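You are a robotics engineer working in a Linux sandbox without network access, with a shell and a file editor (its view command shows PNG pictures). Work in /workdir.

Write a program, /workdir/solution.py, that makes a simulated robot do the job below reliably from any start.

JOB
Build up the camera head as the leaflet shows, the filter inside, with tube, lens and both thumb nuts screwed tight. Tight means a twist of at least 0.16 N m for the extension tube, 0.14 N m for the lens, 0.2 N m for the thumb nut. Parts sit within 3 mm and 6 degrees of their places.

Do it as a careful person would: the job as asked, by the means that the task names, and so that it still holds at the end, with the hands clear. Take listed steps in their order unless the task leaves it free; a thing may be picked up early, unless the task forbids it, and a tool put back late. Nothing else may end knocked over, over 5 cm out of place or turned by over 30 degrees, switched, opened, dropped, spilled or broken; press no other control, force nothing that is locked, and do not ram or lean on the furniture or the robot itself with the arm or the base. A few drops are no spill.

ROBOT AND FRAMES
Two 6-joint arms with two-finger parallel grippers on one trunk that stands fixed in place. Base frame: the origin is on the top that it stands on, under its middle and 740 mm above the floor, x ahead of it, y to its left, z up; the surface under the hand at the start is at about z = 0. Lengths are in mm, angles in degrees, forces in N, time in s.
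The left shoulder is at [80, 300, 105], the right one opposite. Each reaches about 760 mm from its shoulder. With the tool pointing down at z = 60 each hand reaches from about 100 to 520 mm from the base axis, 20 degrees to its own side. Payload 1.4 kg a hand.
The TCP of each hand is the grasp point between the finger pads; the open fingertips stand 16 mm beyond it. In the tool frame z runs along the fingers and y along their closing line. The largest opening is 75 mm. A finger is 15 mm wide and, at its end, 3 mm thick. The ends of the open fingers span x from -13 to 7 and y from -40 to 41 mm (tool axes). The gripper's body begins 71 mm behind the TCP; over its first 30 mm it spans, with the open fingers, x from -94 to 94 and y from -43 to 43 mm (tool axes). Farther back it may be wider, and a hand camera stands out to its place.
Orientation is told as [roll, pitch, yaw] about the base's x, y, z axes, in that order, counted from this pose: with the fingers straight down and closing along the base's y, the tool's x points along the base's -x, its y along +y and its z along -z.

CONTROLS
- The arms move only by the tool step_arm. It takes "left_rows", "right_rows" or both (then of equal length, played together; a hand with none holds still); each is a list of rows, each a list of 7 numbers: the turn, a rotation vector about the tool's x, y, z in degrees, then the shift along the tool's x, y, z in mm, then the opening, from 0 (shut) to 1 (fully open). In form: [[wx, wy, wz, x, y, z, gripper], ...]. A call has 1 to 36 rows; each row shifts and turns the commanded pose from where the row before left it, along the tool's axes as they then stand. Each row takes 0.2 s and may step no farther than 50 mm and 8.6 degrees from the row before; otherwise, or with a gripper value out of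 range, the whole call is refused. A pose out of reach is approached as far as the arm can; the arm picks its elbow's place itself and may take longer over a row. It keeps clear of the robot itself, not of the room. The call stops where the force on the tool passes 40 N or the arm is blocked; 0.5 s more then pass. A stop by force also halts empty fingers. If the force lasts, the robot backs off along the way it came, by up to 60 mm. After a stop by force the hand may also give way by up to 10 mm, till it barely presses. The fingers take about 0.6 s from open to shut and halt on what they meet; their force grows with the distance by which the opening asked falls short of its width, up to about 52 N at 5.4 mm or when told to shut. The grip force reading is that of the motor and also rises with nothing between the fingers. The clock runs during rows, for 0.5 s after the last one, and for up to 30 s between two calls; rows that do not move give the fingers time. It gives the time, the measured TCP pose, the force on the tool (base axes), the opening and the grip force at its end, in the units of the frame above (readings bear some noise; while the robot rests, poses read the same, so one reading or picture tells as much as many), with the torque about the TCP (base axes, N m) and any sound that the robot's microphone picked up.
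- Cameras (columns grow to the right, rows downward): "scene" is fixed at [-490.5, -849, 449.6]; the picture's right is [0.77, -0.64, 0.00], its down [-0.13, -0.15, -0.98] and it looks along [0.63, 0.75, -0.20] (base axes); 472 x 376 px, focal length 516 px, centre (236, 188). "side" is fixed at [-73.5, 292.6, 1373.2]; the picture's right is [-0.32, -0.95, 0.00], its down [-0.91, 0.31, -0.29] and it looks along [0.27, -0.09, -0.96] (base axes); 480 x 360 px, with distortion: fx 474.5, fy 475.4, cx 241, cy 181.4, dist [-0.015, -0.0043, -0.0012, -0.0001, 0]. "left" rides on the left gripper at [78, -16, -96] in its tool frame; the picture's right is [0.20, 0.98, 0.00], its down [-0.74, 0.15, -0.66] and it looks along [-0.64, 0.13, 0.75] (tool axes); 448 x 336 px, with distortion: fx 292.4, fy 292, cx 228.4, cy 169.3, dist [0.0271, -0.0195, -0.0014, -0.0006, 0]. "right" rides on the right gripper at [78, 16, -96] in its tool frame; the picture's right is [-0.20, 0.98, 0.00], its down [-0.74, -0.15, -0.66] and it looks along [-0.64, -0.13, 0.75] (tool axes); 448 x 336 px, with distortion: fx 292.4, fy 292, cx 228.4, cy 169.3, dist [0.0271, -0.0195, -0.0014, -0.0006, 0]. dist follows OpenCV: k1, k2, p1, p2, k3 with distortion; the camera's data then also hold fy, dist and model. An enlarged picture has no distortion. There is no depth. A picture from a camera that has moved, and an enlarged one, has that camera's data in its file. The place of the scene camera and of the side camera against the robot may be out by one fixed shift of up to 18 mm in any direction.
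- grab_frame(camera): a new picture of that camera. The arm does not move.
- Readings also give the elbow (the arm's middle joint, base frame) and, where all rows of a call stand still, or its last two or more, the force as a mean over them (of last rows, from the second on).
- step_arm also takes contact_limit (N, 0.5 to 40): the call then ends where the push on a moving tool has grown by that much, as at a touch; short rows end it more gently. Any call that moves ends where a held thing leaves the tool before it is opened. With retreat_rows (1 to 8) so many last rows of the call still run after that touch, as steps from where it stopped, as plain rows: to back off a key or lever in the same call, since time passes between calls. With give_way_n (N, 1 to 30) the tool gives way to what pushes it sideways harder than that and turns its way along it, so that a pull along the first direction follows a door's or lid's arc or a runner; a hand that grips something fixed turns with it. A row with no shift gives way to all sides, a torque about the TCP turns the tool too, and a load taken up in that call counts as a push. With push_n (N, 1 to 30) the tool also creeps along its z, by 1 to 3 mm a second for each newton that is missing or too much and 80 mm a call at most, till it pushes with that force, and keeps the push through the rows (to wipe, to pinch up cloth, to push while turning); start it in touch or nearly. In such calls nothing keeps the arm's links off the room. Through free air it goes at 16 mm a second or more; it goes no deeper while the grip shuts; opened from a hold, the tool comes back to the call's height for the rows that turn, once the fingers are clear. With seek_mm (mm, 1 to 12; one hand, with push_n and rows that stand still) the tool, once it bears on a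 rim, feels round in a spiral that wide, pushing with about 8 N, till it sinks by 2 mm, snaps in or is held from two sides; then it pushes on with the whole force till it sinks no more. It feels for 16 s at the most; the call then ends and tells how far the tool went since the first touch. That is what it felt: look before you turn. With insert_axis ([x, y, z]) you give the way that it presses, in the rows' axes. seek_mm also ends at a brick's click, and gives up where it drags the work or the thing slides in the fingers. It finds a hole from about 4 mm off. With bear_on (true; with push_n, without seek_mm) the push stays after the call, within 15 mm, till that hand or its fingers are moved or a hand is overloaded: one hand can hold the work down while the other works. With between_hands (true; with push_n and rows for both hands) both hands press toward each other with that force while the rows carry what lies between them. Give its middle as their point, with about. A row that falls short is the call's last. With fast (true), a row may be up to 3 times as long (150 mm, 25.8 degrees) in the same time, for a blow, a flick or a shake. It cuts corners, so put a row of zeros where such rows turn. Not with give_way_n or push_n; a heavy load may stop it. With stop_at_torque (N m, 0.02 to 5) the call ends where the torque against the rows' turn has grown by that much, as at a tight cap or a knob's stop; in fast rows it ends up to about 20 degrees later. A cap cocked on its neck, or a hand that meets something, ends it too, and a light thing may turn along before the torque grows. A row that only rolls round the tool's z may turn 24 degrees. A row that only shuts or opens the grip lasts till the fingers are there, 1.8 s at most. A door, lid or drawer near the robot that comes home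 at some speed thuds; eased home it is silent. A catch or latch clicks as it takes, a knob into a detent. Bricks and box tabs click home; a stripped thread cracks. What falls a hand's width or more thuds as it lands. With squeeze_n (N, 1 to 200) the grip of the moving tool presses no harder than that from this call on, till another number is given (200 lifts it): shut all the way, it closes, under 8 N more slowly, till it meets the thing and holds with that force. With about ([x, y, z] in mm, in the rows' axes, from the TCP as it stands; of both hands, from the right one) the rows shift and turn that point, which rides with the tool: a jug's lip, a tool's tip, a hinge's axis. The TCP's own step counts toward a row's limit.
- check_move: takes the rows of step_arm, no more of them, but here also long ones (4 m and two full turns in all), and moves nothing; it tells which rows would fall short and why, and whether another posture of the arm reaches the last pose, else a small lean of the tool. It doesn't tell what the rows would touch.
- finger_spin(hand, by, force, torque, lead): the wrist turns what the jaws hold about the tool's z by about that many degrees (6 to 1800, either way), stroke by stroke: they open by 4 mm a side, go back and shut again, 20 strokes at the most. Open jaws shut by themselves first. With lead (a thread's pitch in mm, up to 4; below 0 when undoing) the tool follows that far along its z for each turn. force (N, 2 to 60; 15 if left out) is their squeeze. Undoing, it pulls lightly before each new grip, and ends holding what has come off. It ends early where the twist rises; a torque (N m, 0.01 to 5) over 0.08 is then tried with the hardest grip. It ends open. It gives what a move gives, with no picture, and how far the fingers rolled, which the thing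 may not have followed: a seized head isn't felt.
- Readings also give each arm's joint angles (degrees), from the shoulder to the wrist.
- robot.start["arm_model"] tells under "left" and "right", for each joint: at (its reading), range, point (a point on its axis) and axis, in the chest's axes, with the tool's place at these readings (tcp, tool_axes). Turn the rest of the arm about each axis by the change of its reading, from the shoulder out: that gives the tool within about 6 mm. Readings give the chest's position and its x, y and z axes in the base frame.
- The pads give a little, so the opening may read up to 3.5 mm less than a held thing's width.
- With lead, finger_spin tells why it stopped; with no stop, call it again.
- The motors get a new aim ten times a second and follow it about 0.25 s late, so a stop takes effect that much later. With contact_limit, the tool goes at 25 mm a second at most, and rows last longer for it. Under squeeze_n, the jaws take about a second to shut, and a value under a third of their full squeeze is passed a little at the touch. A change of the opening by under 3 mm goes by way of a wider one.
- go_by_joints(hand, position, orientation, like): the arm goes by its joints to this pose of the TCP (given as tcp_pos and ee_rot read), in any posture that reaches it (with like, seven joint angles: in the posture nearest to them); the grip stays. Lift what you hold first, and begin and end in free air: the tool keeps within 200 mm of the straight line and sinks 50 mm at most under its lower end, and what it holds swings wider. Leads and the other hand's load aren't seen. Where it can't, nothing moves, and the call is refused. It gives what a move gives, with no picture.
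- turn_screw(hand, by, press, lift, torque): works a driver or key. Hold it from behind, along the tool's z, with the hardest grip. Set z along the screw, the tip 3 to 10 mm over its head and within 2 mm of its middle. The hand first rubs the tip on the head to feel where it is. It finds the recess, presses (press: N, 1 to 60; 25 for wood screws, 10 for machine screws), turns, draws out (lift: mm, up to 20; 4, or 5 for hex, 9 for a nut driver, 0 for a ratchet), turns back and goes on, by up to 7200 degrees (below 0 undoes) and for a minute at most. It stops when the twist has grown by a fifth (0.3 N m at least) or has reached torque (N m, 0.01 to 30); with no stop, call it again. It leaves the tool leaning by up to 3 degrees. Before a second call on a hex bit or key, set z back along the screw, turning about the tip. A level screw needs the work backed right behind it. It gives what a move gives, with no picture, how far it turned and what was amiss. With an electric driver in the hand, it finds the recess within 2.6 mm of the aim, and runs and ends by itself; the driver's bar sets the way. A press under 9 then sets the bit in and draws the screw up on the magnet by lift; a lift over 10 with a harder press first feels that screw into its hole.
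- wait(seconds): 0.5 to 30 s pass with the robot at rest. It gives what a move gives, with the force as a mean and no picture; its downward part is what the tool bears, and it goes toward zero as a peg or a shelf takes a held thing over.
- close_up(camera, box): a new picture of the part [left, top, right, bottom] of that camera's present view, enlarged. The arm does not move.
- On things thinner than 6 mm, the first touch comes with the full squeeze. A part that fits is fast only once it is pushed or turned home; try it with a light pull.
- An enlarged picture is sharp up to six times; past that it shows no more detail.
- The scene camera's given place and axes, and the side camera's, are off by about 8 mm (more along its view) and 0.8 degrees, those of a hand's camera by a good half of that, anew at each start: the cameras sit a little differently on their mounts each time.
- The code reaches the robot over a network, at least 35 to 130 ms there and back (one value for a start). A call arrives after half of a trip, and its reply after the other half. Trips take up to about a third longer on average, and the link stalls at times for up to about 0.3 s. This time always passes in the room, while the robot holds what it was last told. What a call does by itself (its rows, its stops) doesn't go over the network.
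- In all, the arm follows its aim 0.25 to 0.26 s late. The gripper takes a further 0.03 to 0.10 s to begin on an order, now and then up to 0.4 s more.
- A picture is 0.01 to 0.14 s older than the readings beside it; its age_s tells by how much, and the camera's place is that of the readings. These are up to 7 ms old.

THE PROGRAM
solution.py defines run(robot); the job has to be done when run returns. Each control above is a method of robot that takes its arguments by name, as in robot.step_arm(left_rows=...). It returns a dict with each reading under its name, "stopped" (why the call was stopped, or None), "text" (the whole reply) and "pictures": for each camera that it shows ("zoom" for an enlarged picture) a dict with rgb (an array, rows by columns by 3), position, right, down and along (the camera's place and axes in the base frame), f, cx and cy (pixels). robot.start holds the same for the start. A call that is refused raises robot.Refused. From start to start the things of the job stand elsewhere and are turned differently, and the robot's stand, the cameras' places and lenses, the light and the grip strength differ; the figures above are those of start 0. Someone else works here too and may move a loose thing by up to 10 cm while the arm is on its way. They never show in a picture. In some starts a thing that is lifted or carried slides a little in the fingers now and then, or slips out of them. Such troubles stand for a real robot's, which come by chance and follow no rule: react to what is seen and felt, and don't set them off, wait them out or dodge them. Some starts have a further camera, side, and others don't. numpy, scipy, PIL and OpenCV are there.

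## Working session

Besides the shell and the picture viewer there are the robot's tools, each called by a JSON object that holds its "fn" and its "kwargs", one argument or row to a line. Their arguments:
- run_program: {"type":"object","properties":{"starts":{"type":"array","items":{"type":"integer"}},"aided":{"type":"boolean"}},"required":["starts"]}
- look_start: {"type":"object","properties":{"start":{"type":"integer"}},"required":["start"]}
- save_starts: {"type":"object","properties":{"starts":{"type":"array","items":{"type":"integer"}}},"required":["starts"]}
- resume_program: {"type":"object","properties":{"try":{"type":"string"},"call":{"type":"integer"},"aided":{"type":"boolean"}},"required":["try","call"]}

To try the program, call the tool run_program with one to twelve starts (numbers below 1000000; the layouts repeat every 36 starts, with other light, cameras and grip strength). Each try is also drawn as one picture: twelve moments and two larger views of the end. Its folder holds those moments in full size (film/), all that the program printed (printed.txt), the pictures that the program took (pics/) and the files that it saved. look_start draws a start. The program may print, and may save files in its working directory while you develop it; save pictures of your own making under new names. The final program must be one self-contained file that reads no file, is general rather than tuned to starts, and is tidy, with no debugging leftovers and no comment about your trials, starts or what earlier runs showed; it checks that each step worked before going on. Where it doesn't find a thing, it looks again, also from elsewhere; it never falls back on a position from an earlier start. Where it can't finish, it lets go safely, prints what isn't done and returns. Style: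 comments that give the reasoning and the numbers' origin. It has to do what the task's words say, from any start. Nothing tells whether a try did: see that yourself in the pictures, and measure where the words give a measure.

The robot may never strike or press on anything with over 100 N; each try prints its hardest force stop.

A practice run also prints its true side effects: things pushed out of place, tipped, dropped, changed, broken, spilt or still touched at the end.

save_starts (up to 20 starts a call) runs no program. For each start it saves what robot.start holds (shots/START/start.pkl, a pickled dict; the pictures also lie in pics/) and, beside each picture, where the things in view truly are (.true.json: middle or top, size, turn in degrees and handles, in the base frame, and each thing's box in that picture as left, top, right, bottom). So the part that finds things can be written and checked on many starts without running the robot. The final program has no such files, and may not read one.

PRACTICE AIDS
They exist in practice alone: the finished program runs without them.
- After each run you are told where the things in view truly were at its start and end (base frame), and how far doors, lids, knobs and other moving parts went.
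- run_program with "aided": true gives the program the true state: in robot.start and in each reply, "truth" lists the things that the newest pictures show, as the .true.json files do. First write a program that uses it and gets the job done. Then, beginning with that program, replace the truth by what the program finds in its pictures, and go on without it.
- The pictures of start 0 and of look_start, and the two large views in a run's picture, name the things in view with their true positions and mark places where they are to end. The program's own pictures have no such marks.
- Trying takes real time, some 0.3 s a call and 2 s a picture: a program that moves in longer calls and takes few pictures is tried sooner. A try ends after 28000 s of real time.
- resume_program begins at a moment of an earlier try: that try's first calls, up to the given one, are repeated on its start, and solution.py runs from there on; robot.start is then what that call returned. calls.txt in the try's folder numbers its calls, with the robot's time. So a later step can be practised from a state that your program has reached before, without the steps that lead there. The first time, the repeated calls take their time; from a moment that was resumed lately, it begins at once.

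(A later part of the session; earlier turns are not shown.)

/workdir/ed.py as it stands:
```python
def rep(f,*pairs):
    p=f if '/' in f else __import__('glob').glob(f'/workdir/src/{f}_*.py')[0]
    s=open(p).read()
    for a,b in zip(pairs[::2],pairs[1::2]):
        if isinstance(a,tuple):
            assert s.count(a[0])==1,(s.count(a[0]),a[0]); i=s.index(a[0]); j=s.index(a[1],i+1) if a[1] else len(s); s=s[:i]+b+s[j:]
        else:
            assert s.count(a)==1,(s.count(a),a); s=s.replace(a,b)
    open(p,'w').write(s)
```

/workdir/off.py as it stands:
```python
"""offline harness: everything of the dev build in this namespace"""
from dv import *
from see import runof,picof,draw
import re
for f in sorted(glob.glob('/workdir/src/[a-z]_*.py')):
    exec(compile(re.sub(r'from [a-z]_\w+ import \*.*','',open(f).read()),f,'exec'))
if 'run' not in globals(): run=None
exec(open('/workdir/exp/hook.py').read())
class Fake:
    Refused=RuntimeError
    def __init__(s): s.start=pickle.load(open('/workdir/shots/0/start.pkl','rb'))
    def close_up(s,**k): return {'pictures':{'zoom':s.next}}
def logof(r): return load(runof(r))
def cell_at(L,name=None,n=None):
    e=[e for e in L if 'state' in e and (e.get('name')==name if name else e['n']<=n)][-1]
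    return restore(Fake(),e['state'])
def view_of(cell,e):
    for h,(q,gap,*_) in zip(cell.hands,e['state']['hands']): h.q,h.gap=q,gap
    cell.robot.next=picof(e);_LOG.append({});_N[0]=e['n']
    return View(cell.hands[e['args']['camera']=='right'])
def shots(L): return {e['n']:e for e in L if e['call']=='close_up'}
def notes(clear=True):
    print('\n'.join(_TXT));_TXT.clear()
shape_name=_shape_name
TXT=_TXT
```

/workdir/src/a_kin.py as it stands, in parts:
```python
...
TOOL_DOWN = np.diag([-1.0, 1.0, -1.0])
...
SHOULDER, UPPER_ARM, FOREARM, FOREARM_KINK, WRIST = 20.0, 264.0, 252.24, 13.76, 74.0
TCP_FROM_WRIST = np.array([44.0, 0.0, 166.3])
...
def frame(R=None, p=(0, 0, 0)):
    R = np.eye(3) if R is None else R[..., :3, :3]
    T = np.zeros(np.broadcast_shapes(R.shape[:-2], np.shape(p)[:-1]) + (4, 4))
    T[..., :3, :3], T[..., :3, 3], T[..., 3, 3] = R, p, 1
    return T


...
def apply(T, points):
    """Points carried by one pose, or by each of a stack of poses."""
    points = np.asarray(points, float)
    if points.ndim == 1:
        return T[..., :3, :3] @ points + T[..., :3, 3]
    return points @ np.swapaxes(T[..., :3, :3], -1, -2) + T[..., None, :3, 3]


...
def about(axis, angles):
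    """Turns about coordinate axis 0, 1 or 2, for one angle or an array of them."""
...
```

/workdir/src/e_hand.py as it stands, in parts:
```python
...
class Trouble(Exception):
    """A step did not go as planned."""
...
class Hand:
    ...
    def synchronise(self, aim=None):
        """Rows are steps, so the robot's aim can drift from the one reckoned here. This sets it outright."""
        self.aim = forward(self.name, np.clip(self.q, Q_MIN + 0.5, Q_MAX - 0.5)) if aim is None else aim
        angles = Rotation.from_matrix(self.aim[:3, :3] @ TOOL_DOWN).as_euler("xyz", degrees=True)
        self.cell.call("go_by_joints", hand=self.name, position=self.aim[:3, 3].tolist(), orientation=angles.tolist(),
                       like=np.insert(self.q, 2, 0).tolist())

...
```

View /workdir/v/b.png

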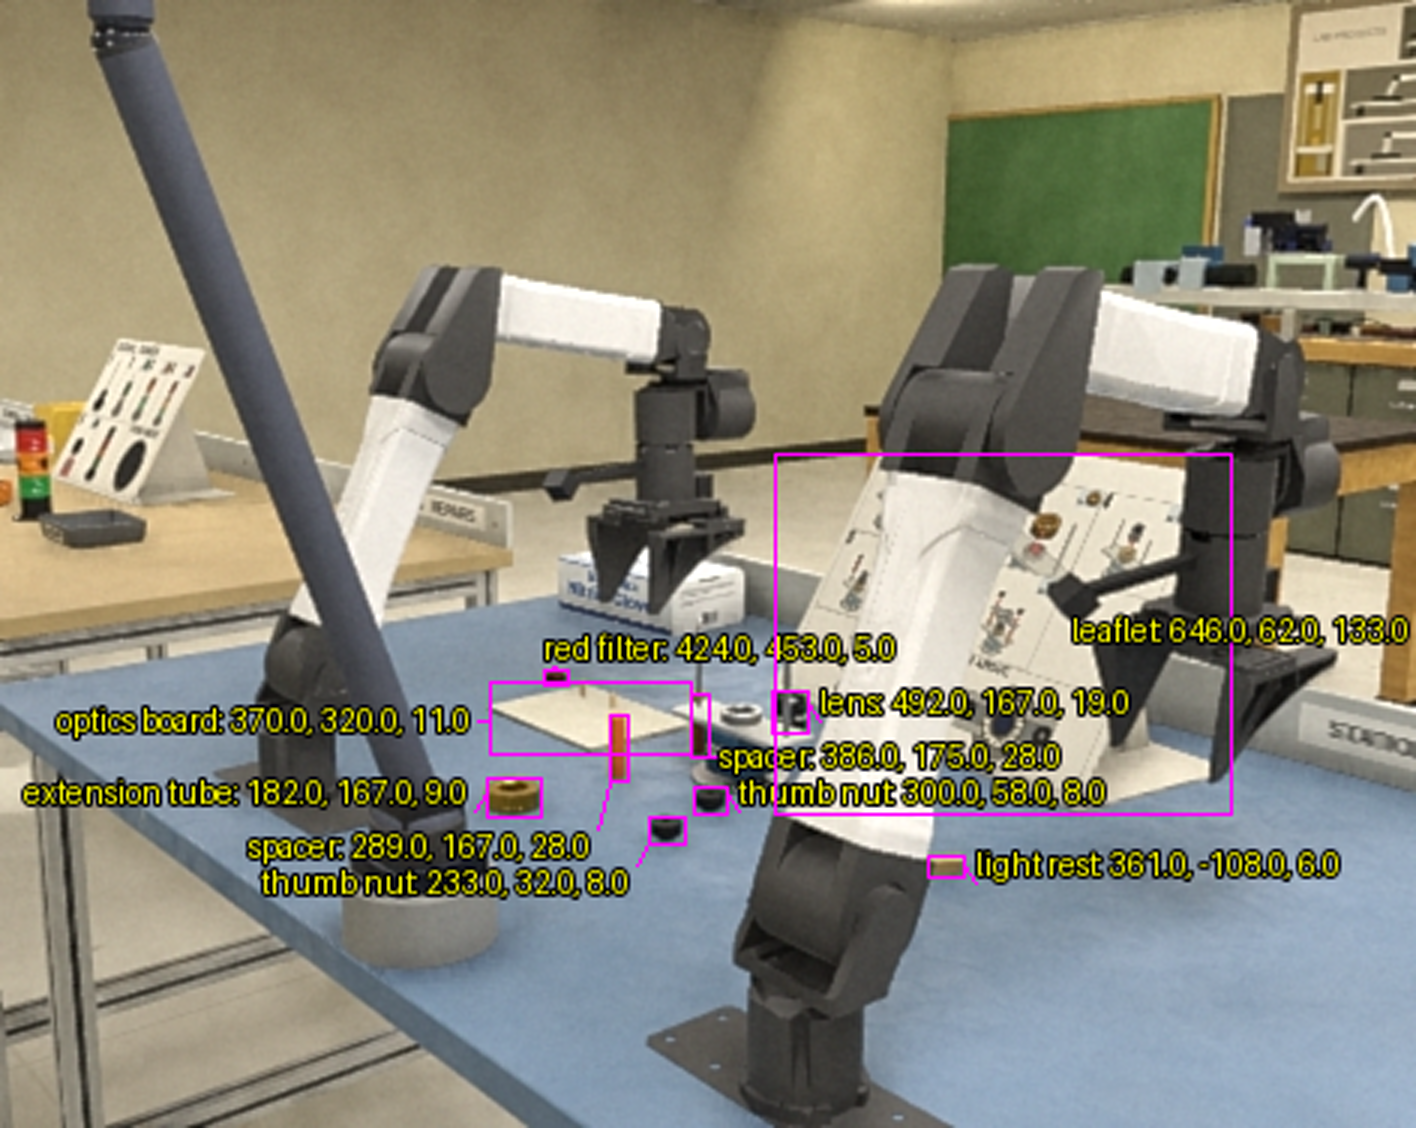

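```bash
cd /workdir; python3 - <<'E'
from ed import rep
rep('a','''    """The tool's pose and the places of shoulder, elbow and both wrist joints, for one posture or many."""''',
'''    """The tool's pose and the places of shoulder, elbow, both wrist joints and the motor behind them, for one posture or many."""''',
'''    R = R @ about(1, lift + elbow + pitch - 180) @ about(0, -m * (nod - 90)) @ about(2, -m * roll) @ TOOL_DOWN
    return frame(R, places[-1] + R @ TCP_FROM_WRIST), np.stack(places, axis=-2)
''','''    R = R @ about(1, lift + elbow + pitch - 180)
    wrist, motor = places[-1], places[-1] + WRIST_MOTOR * R[..., 0]
    R = R @ about(0, -m * (nod - 90)) @ about(2, -m * roll) @ TOOL_DOWN
    return frame(R, wrist + R @ TCP_FROM_WRIST), np.stack(places + [motor], axis=-2)
''',
'SHOULDER, UPPER_ARM, FOREARM, FOREARM_KINK, WRIST = 20.0, 264.0, 252.24, 13.76, 74.0',
'SHOULDER, UPPER_ARM, FOREARM, FOREARM_KINK, WRIST, WRIST_MOTOR = 20.0, 264.0, 252.24, 13.76, 74.0, 60.0')
rep('e','''        points = [apply(tools, balls[:, :3]), places[:, 1:2] * (1 - s) + places[:, 2:3] * s]
        radii = [balls[:, 3], np.full(len(s), 50)]
''','''        points = [apply(tools, balls[:, :3]), places[:, 1:2] * (1 - s) + places[:, 2:3] * s, places[:, 3:]]
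        radii = [balls[:, 3], np.full(len(s), 50), (45, 48)]
''',
'''            if "out of reach" in reply["text"]:
                self.synchronise()
                raise Trouble(f"the {self.name} arm fell short of a pose")
''','''            if "out of reach" in reply["text"] or "leant on" in reply["text"] and not self.backing:
                self.synchronise()
                raise Trouble(f"the {self.name} arm fell short of a pose or met something")
''')
E
./nt 024_start156 "PLAN filter" 130 140 | grep -v settle | grep -v -E "FILTER 0.[0-7]" | cut -c1-120 | head -90
```

```text
93 PLAN filter right True lean 15.00 [64. 34. 89. 55. 103. -103.] [58. 40. 66. 73. 103. -100.]
96 r FILTER 0.92 178 at [316.9 60. -0.5] tilt 0.51 moved [1. -0.8 -0.4]
98 r FILTER 0.92 277 at [317.3 59.8 -0.5] tilt 0.22 moved [0.3 -0.2 0.]
101 r FILTER 0.89 299 at [317.2 59.9 -0.7] tilt 0.10 moved [-0.1 0.2 -0.2]
106 r BASE 0.84 284 at [371.5 55.9 0.3] tilt 0.34 moved [1.1 -0.8 0.3] c 3
107 r FILTER 0.91 210 at [370.5 59.1 82.3] tilt 0.69 moved [0.1 0.3 1.1]
107 r FILTER 0.91 210 at [370.5 59.1 82.3] tilt 0.69 moved [0.1 0.3 1.1]
107 held moved [0.1 -0.42 0.03 0.33 -0.32 -1.09]
114 r BASE 0.84 255 at [370.3 57. -0.] tilt 0.09 moved [-0.2 0.2 -0.] c 1
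115 r FILTER 0.88 270 at [370.6 56.2 63.8] tilt 0.36 moved [0.1 -0. 0.1]
115 held moved [-0.18 0.24 -0.05 0.08 0.02 -0.05]
115 OFFER [-0.58 -0.05 2.14] askew [0.34 0.11 0.01]
115 CHECKPOINT offered filter
116 LOWER [-0.43 -0.44 8.28] [0.3, -0.7, 1.1]
117 LOWER [-0.58 -0.55 6.53] [-1.1, -1.1, 3.0]
118 LOWER [-0.54 -0.58 6.52] [0.3, -0.2, 4.3]
119 LOWER [-0.43 -0.77 6.09] [-3.6, -6.5, 1.0]
120 FELT [-0.46 -0.75 6.19]
121 FELT [-0.17 -0.61 6.17]
122 FELT [-0.44 -0.77 6.41]
123 FELT [-0.26 -0.82 6.32]
124 FELT [-0.44 -0.77 6.3]
125 FELT [0.1 -1.04 6.21]
126 FELT [-0.22 -0.9 6.3]
127 FELT [0.04 -1.7 6.45]
128 FELT [0.39 -0.92 6.52]
129 FELT [-0.44 -1.27 6.6]
130 FELT [0.68 -1.91 6.3]
131 FELT [0.37 -1.44 6.38]
132 FELT [0.5 -2.48 6.54]
133 FELT [0.08 -0.73 6.03]
134 LOWER [0.4 -1.82 6.6] [-1.7, -3.1, 2.3]
135 LOWER [0.44 -1.84 6.5] [-0.2, -2.2, 2.9]
136 r FILTER 0.83 230 at [372.4 57.2 61.1] tilt 1.13 moved [0. -0. 0.]
136 held moved [-0.16 0.05 -0.04 0.02 0.03 -0.01]
136 DOWN [0.41 -1.85 6.52] toward camera 1.60
141 r BASE 0.84 255 at [371. 56.4 -0.3] tilt 0.13 moved [0.5 -0.4 -0.3] c 1
142 r FILTER 0.88 271 at [370.2 57.3 63.9] tilt 0.37 moved [-0. 0. 0.]
142 held moved [0.13 -0.18 0.03 -0.04 -0.01 -0.02]
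142 OFFER [0.5 0.33 2.17] askew [-0.15 -0.34 0.1]
142 CHECKPOINT offered filter
143 LOWER [1.4 -0.31 6.85] [-0.9, -1.5, 1.8]
144 LOWER [1.35 -0.34 6.52] [-1.0, -1.5, 2.1]
145 LOWER [1.2 -0.62 6.33] [-3.1, -5.0, 2.1]
146 FELT [1.12 -0.56 6.54]
147 FELT [1.2 -0.29 6.44]
148 FELT [0.21 -1.55 6.74]
149 FELT [0.26 -1.31 6.4]
150 FELT [0.21 -1.28 6.5]
151 FELT [0.57 -1.44 6.52]
152 FELT [0.2 -1.32 6.76]
153 FELT [-0.42 -2.11 6.76]
154 FELT [-0.02 -1.64 6.56]
155 FELT [-0.27 -1.82 6.68]
156 FELT [0.04 -1.96 6.58]
157 FELT [-0.03 -1.64 6.55]
158 FELT [-0.13 -2.26 6.69]
159 FELT [0.44 -1.56 6.76]
160 LOWER [-0.04 -2.34 6.59] [-2.6, -2.4, 2.1]
161 LOWER [-0.01 -2.31 6.5] [-0.7, -0.1, 3.8]
162 r FILTER 0.83 224 at [372.9 56.8 61.2] tilt 1.02 moved [0.1 -0.1 0.1]
162 held moved [-0.16 0.41 -0.04 0.14 0.04 -0.09]
162 DOWN [-0.08 -2.39 6.62] toward camera 2.28
168 r BASE 0.85 258 at [371.1 56.3 -0.] tilt 0.13 moved [0.6 -0.5 -0.] c 2
169 r FILTER 0.88 272 at [369.9 57.1 63.4] tilt 0.74 moved [-0.1 0.1 -0.1]
169 held moved [0.21 -0.4 0.06 -0.15 -0.04 0.1]
169 OFFER [0.29 0.69 1.73] askew [-0.69 -0.27 -0.24]
178 r BASE 0.85 255 at [370. 56.9 -0.2] tilt 0.06 moved [-0.6 0.1 -0.2] c 2
179 r FILTER 0.87 271 at [370.8 56.6 64.2] tilt 0.19 moved [0. 0. -0.]
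179 held moved [-0. 0.08 -0. 0.01 -0.02 0.01]
179 OFFER [-0.2 -0.29 2.52] askew [-0.05 0.18 0.03]
179 CHECKPOINT offered filter
180 LOWER [0.39 -0.74 6.7] [-0.8, -1.3, 1.1]
181 LOWER [0.34 -0.71 6.6] [0.4, -0.7, 3.6]
182 LOWER [0.39 -0.74 6.6] [-0.8, -1.6, 3.3]
183 FELT [0.25 -0.45 6.43]
184 FELT [0.32 -0.6 6.49]
185 FELT [-0.5 -1.68 6.94]
186 FELT [-0.14 -1.52 6.44]
187 FELT [-0.33 -1.45 6.52]
188 FELT [0.63 -2. 6.52]
189 FELT [0.41 -1.64 6.58]
190 FELT [0.25 -2.34 6.67]
191 FELT [0.55 -1.8 6.66]
192 FELT [-0.04 -1.83 6.64]
193 FELT [0.8 -1.96 6.63]
194 FELT [0.06 -1.34 6.48]
195 FELT [0.25 -3.08 6.97]
196 FELT [0.14 -1.73 6.7]
197 LOWER [1.28 -3.39 6.74] [-0.5, -1.9, 2.5]
```

```bash
cd /workdir; grep -l offered exp/*.py; cat exp/e13.py | head -50; cat ins2.py; grep -n "^115\b" runs/024_start156/calls.txt | cut -c1-150; sed -n 113,117p runs/024_start156/calls.txt | cut -c1-100
```

```text
exp/e10.py
exp/e8.py
def run(robot):
    L=_pickle.load(open('/workdir/runs/019_start4/log.pkl','rb'))
    e=[e for e in L if e['n']==209 and 'state' in e][0];_N[0]=209
    cell=restore(robot,e['state']);hand=cell.hands[1];seat=STEPS[1];kind=seat.kind;n=hand.name
    def truth():
        r=robot.grab_frame(camera=n)
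        t=[t for t in r['truth'] if 'tube' in t['name']][0]
        return t
    def tools(spins,lift=0): return shifted(cell.base.pose @ seat.pose @ grip(kind.grip_height, spins, 25), np.multiply.outer(lift, UP))
    def spin(): return (heading((inv(cell.base.pose) @ hand.pose)[:3, 1]) - 90-200)%360+200
    note('X',truth(),spin())
    spins=np.linspace(396,324,11)
    hand.play(hand.postures(tools(np.linspace(spin(),396,11)[1:])),jaws_first=True)
    hand.opening,hand.squeeze=0,14.5
    r=hand.play(hand.postures(tools(spins[1:],-0.5)),jaws_first=True,stop_at_torque=0.08)
    note('X light',truth()['yaw'],spin(),r[n+'_torque'][2])
    hand.set_jaws(kind.width+7);hand.synchronise()
    note('X open',truth()['yaw'],spin())
    hand.play(hand.postures(tools(np.linspace(spin(),366,7)[1:])));hand.set_jaws(0,200)
    note('X hard',truth()['yaw'],spin())
    base=hand.aim;P=apply(forward(n,hand.q),PAD);axis=forward(n,hand.q)[:3,:3]@hand.pose[2,:3]
    a=0
    def step(d):
        nonlocal a
        a+=d;r=hand.send([turned_about(base,turn(-a*axis),P)]*3)
        note('X',a,round(366-spin(),1),truth()['yaw'],r[n+'_torque'][2])
        return r[n+'_torque'][2]
    for k in range(20):
        if step(2)>0.6: break
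    for k in range(22): step(-2)
    for k in range(30):
        if step(2)>0.8: break
    note('X',truth())
    hand.set_jaws(kind.width+7);hand.synchronise();withdraw(hand)
from off import *
kind=sys.argv[1];E={'filter':7.1,'extension tube':5.4,'lens':4.5,'spacer':79.7,'ring light':23.6,'thumb nut':13.6}[kind]
vec=lambda l:np.array([float(x) for x in re.search(r'[A-Z] \[([^\]]*)\]',l)[1].split()])
for a in sys.argv[2:]:
  for d in sorted(glob.glob(f'runs/{a}*')):
    L=logof(d[5:]);N=open(d+'/notes.txt').read().splitlines()
    for e in L:
        if e.get('name')=='offered '+kind:
            cell=restore(Fake(),e['state']);h=next(h for h in cell.hands if h.load)
            X=unit(h.pose[:3,0]*(1,1,0));R=np.array([X,np.cross(UP,X),UP])@cell.base.pose[:3,:3]
            i=next(i for i,l in enumerate(N) if l.startswith(f"[{e['n']} ") and 'OFFER' in l);o=[]
            for l in N[i:]:
                if re.search('OFFER|LOWER|FELT|DOWN',l): v=R@vec(l);o.append((l.split()[2][0],v))
                if 'DOWN' in l: break
            first=next((v for k,v in o[1:] if v[2]<E+0.4),o[-1][1])
            f=lambda v:f'{v[0]:5.1f}{v[1]:5.1f}'
            print(d[-4:],h.name[0],f'lean {180-angle_between(h.pose[:3,2],UP):3.0f}','offer',f(o[0][1]),'first',f(first),f'{first[2]-E:5.1f}','down',f(o[-1][1]),'IN' if o[-1][1][2]<E-1.3 else '', 'F'*sum(k=='F' for k,v in o))
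115:115 207.8 s close_up
113 207.2 s step_arm
114 207.4 s close_up
115 207.8 s close_up
116 209.3 s step_arm
117 210.8 s step_arm
```

```bash
cd /workdir; for k in filter "extension tube" lens spacer "ring light" "thumb nut"; do echo "== $k"; python3 ins2.py "$k" 023 024 | cut -c1-150 | tail -30; done | head -120
```

```text
== filter
t132 l lean   4 offer   0.6 -0.1 first   0.6  0.0  -1.6 down   0.4 -0.1 IN 
== extension tube
t132 l lean   1 offer  -0.4 -0.2 first  -0.6 -0.0  -2.8 down  -0.5  0.2 IN 
t133 r lean   5 offer   0.2 -0.3 first  -0.1  0.1  -3.4 down  -0.5  0.3 IN 
t134 r lean   0 offer  -0.5  0.2 first  -1.0  0.0  -2.8 down  -0.9  0.1 IN 
t135 r lean  14 offer   0.4 -0.2 first   0.4  0.2  -4.3 down   0.5  0.4 IN 
t136 l lean   0 offer  -0.2  0.2 first  -0.1  1.8  -0.3 down   0.6  1.8  FFFFFFFFFFFFFF
t136 l lean   1 offer  -0.6  0.1 first  -0.8  0.9  -0.6 down  -0.4  0.2 IN 
t137 l lean  15 offer   0.5  0.4 first  -0.3  0.1  -3.9 down  -0.4  0.0 IN 
t138 l lean  20 offer  -0.1  0.1 first  -0.3  0.0  -0.5 down  -0.7 -0.0 IN 
t139 l lean   3 offer  -0.0 -0.1 first  -0.3 -0.3  -2.1 down  -0.2  0.3 IN 
t141 r lean   0 offer  -0.3 -0.5 first  -0.8 -0.1  -2.5 down  -0.7 -0.1 IN 
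t142 r lean  10 offer   0.6 -0.3 first  -0.7  0.5  -1.9 down  -0.8 -0.0 IN 
t143 l lean   0 offer  -0.3  0.2 first  -0.1  0.4  -1.5 down  -0.2  0.2 IN 
t150 l lean   9 offer  -0.1  0.3 first  -0.1  0.1  -4.0 down   0.0  0.1 IN 
t151 l lean  15 offer   0.1  0.3 first  -0.1 -0.3  -2.6 down  -0.4 -0.0 IN 
t154 l lean  15 offer   0.3  0.1 first  -1.9 -1.8  -0.7 down  -2.6 -1.1 IN FFFFFFF
t156 l lean  35 offer   0.2  0.1 first   0.3  0.3  -1.3 down  -0.3  0.3 IN 
t157 l lean   9 offer   0.1  0.4 first  -1.2  0.5  -1.4 down  -0.8  0.5 IN 
t159 l lean   5 offer  -0.5  0.3 first  -0.3  0.1  -1.8 down  -0.5  0.2 IN 
t161 l lean   0 offer  -0.2  0.3 first  -0.2  0.2  -3.3 down   0.3  0.2 IN 
t162 r lean  10 offer   0.1 -0.7 first  -0.5  0.1  -3.7 down  -0.4  0.1 IN 
t163 l lean   0 offer  -0.3  0.0 first  -0.8  0.1  -2.5 down  -0.5 -0.2 IN 
t164 l lean  15 offer   0.2  0.3 first  -0.4 -0.2  -2.2 down  -0.6 -0.2 IN 
t175 l lean   5 offer   0.1  0.3 first   0.0  0.5  -4.1 down   0.2  0.6 IN 
t176 r lean  15 offer   0.4 -0.4 first  -0.5  0.2  -3.9 down  -0.7  0.1 IN 
== lens
t132 l lean  10 offer   0.2  0.0 first   0.7 -0.1  -2.4 down   0.3 -0.0 IN 
t133 r lean  26 offer   0.1 -0.2 first   0.2  0.3  -1.6 down  -0.1  0.4 IN 
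t134 l lean  35 offer  -0.4  0.1 first  -0.7 -0.5  -2.4 down   0.1 -0.2 IN 
t135 l lean  20 offer   0.3 -0.3 first   0.8 -0.6  -2.4 down   0.8 -0.5 IN 
t136 l lean   1 offer   0.2 -0.0 first  -0.1  0.0  -2.0 down   0.4  0.3 IN 
t137 l lean  20 offer   0.2 -0.2 first   0.4 -0.2  -2.7 down   0.7  0.1 IN 
t138 l lean  10 offer   0.3  0.1 first  -0.6 -0.6  -0.8 down  -0.3 -1.1 IN 
t139 l lean   5 offer   0.1  0.5 first   0.5 -0.2  -2.2 down   0.4  0.1 IN 
t141 l lean  30 offer  -0.1 -0.2 first   1.2  0.1  -3.5 down   0.8  0.2 IN 
t142 l lean  20 offer   0.4 -0.4 first   0.3 -0.8  -2.2 down   0.0 -1.1 IN 
t143 l lean   5 offer   0.1  0.2 first   0.5  0.0  -2.4 down  -0.1 -0.1 IN 
t150 l lean   8 offer   0.0 -0.4 first   0.2 -0.4  -2.7 down   0.3 -0.4 IN 
t151 r lean  15 offer  -0.1  0.4 first   0.2 -0.0  -2.1 down  -0.0  0.6 IN 
t154 r lean  15 offer   0.3 -0.0 first   0.5  0.5  -2.5 down   0.3  0.2 IN 
t156 l lean  11 offer   0.1  0.2 first   0.5  0.1  -1.4 down   0.4 -0.3 IN 
t157 l lean  10 offer   0.2  0.1 first   0.4  0.4  -2.3 down   0.2  0.2 IN 
t159 l lean   9 offer   0.4  0.1 first   0.2  0.6  -2.1 down  -0.0  0.3 IN 
t161 l lean   5 offer   0.1 -0.1 first  -0.1 -0.5  -2.3 down   0.3  0.0 IN 
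t162 l lean  19 offer   0.0 -0.0 first   0.6 -0.5  -1.2 down  -0.1 -0.3 IN 
t163 l lean   5 offer   0.5  0.4 first  -0.5  1.1   0.2 down   0.5  0.8 IN 
t164 l lean   9 offer   0.4 -0.0 first   0.3  0.2  -1.7 down   0.6 -0.2 IN 
t175 l lean   5 offer  -0.0 -0.0 first   0.4  0.0  -2.8 down   0.3  0.2 IN 
t176 l lean  15 offer   0.7 -0.1 first   0.7 -0.2  -2.3 down   0.6  0.1 IN 
== spacer
t143 l lean  19 offer  -0.2  0.4 first  -0.3  0.4  -3.1 down  -0.2  0.3 IN 
t150 r lean  25 offer  -0.1 -0.1 first   0.3 -0.6  -3.3 down   0.0 -0.5 IN 
t150 l lean  25 offer   0.2 -0.6 first   1.6 -1.3  -0.8 down  -0.6 -0.2 IN FFFFFFFFFFFFFF
t151 r lean  26 offer   0.6  0.0 first   1.3  0.8  -1.0 down   0.4 -0.4 IN 
t151 l lean  55 offer  -0.2  0.2 first  -0.1  1.0  -1.1 down   1.2  0.3 IN 
t154 r lean  26 offer   0.2  0.1 first   3.1  0.4  -0.4 down  -1.2  0.4 IN FFFFFFFFFFFFFF
t154 l lean  26 offer   0.1  0.2 first   2.1  0.1  -1.0 down  -0.2 -0.7 IN FFFFFFFFFFFFFF
t156 l lean  27 offer   0.4 -0.0 first   1.7 -0.4  -0.5 down  -0.7  0.0 IN 
t156 l lean  26 offer  -0.1 -0.3 first   1.2  0.1  -0.9 down  -1.0 -0.6 IN 
t157 l lean  31 offer  -0.0 -0.1 first   0.9  0.5  -0.5 down  -0.9 -0.4 IN 
t157 l lean  26 offer  -0.6  0.1 first   0.6 -0.2  -1.9 down   0.0 -0.5 IN 
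t159 l lean  41 offer   0.2  0.3 first   1.0  0.5  -0.9 down  -4.5 -1.4 IN 
t159 l lean  26 offer   0.3 -0.1 first   1.0  0.1  -2.3 down  -0.8 -0.8 IN FFFFFFFFFFFFFF
t159 l lean  30 offer  -0.1  0.1 first   0.3 -0.2  -2.5 down  -1.2 -0.7 IN FFFFFFFFFFFFFF
t159 l lean  38 offer  -0.1 -0.2 first   0.5 -0.1  -2.2 down   0.1 -0.8 IN FFFFFFFFFFFFFF
t159 l lean  67 offer   0.2 -0.3 first   0.1  0.3  -3.0 down   0.7  0.1 IN FFFFFFFFFFFFFF
t159 l lean  70 offer   0.1 -0.4 first  -0.1 -0.3  -5.0 down   1.8  0.9 IN FFFFFFFFFFFFFF
t159 l lean  74 offer   0.0  0.4 first  -0.3 -0.2  -0.8 down   0.8  0.7 IN FFFFFFFFFFFFFF
t159 l lean  45 offer   0.4 -0.3 first   0.6  0.4  -1.3 down   0.6  0.4 IN FFFFFFFFFFFFFF
t159 l lean  49 offer   0.2  0.1 first   0.3  0.2  -2.7 down   1.1  0.7 IN FFFFFFFFFFFFFF
t159 l lean  54 offer   0.5 -0.2 first   0.7 -0.2  -3.1 down   1.1  0.8 IN FFFFFFFFFFFFFF
t159 l lean  53 offer  -0.4  0.4 first  -1.2 -0.1  -1.3 down  -0.7 -0.1 IN FFFFFFFFFFFFFF
t159 l lean  55 offer   0.3  0.1 first  -1.0 -0.3  -2.6 down  -2.4 -0.2 IN FFFFFFFFFFFFFF
t159 l lean  60 offer   0.2 -0.1 first  -0.1 -0.1  -4.8 down  -1.9 -0.8 IN FFFFFFFFFFFFFF
t159 l lean  70 offer   0.2  0.6 first   0.2  1.7  -0.6 down   1.4  0.6 IN FFFFFFFFFFFFFF
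t159 l lean  72 offer   0.2 -0.1 first  -0.2  0.3  -6.3 down   1.2 -0.3 IN FFFFFFFFFFFFFF
t159 l lean  75 offer   0.3  0.3 first   0.2  0.6  -5.3 down   1.4 -0.3 IN FFFFFFFFFFFFFF
t159 l lean  70 offer   0.3  0.5 first   0.1  0.7  -1.1 down   1.7  0.7 IN FFFFFFFFFFFFFF
t159 l lean  72 offer   0.3 -0.0 first   0.3  0.7  -5.3 down   1.5  0.4 IN FFFFFFFFFFFFFF
t159 l lean  74 offer   0.1  0.4 first   0.1  0.6  -3.2 down   1.6  0.3 IN FFFFFFFFFFFFFF
== ring light
t132 l lean  11 offer  -0.2  0.2 first  -0.8 -0.1  -2.9 down  -0.1 -0.3 IN 
t133 r lean  25 offer  -0.0  0.1 first   0.6 -0.2  -4.4 down  -0.1 -0.1 IN 
t134 r lean  19 offer   0.3 -0.1 first   0.8  0.1  -1.8 down   0.2 -0.2 IN 
t135 r lean  20 offer   0.0 -0.2 first   1.2 -0.6  -1.1 down   0.1  0.3 IN 
t136 l lean  24 offer   0.5  0.0 first   1.5  0.7  -0.5 down  -1.3 -0.5 IN FFFFFFFFFFFFFF
t137 r lean  19 offer   0.0 -0.3 first   0.2 -0.1  -1.9 down  -0.5  0.4 IN 
t138 r lean  35 offer   0.2 -0.3 first   0.7 -0.2  -8.2 down  -0.1  0.1 IN 
t141 r lean  30 offer  -0.6  0.2 first  -0.9  0.6  -2.5 down   0.6  0.5 IN 
t142 r lean  25 offer   0.3  0.4 first   0.4 -0.3  -3.3 down  -0.0 -0.2 IN 
t143 l lean  24 offer   0.3  0.4 first   0.4  0.7  -2.9 down  -0.6  0.1 IN 
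t150 r lean  25 offer   0.2  0.1 first   0.5 -0.5  -1.3 down  -0.2 -0.4 IN 
t151 r lean  40 offer   0.3 -0.3 first  -0.2 -0.4  -2.0 down  -0.6 -0.1 IN 
t154 r lean  30 offer  -0.1 -0.3 first   0.3 -0.2  -4.1 down  -0.8  0.1 IN 
t156 r lean  36 offer   0.2  0.7 first   1.8  2.3  -0.3 down  -0.3  0.1 IN FFFFFFFFFF
t157 r lean  21 offer   0.0  0.3 first  -0.3  0.7  -3.3 down   0.8 -0.2 IN 
== thumb nut
t138 l lean  30 offer   0.3  0.1 first   0.5  0.4  -0.4 down  -0.1 -0.1 IN 
t141 r lean  26 offer  -0.4 -0.4 first  -0.7 -0.8  -0.9 down   0.3  0.4 IN 
t141 r lean  20 offer   0.2  0.2 first   0.5  0.3  -1.6 down  -0.3  0.1 IN 
t142 r lean  15 offer   0.2 -0.0 first  -0.1  1.2  -0.7 down   0.4  0.1 IN 
t142 r lean  38 offer   0.4 -0.4 first   0.3 -0.9  -3.4 down   0.1 -0.3 IN 
t143 l lean  15 offer   0.2  0.3 first   0.7  0.4  -1.9 down   0.2  0.1 IN 
t143 l lean  18 offer  -0.3  0.2 first  -0.5  0.3  -5.5 down  -0.0  0.4 IN 
t150 r lean  15 offer  -0.1 -0.1 first   1.0  0.4  -1.6 down  -0.1  0.7 IN 
t150 r lean  25 offer   0.2  0.0 first   0.7  0.3  -0.5 down   0.4  0.2 IN 
t151 r lean  20 offer   0.3 -0.4 first   0.6 -0.2  -2.0 down  -0.0  0.5 IN 
t151 r lean  24 offer   0.2 -0.1 first   1.0 -0.3  -1.7 down  -0.1 -0.2 IN 
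t154 l lean  35 offer   0.4 -0.0 first  -0.1 -1.0  -1.1 down  -1.4 -0.8 IN 
t154 r lean  19 offer   0.3  0.0 first   0.6  0.2  -1.5 down  -0.6  0.5 IN 
t154 r lean  25 offer  -0.2 -0.7 first   0.1 -1.0  -1.5 down   0.2  0.5 IN 
t156 r lean  25 offer  -0.3 -0.3 first   1.3 -1.3  -0.9 down   0.3 -0.3 IN 
t156 l lean  20 offer  -0.4  0.1 first   1.0  0.8  -1.0 down  -0.2 -0.0 IN 
t157 r lean  28 offer  -1.4  0.3 first  -1.6  1.5  -1.4 down   0.2  0.2 IN 
t157 l lean  25 offer  -0.4 -0.0 first   0.9  0.7  -1.5 down   0.3  0.5 IN 
t161 l lean  15 offer   0.0  0.2 first   0.9  0.5  -0.6 down  -0.5 -0.3 IN 
t161 l lean  20 offer   0.0 -0.1 first  -0.2  0.1  -0.6 down  -0.4 -0.2 IN 
t162 l lean  34 offer   0.1 -0.1 first  -0.5 -0.9  -0.8 down   0.5  0.4 IN FFTraceback (most recent call last):
  File "/workdir/ins2.py", line 11, in <module>
    i=next(i for i,l in enumerate(N) if l.startswith(f"[{e['n']} ") and 'OFFER' in l);o=[]
StopIteration
Traceback (most recent call last):
  File "/workdir/ins2.py", line 11, in <module>
    i=next(i for i,l in enumerate(N) if l.startswith(f"[{e['n']} ") and 'OFFER' in l);o=[]
StopIteration
Traceback (most recent call last):
  File "/workdir/ins2.py", line 11, in <module>
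    i=next(i for i,l in enumerate(N) if l.startswith(f"[{e['n']} ") and 'OFFER' in l);o=[]
StopIteration
```

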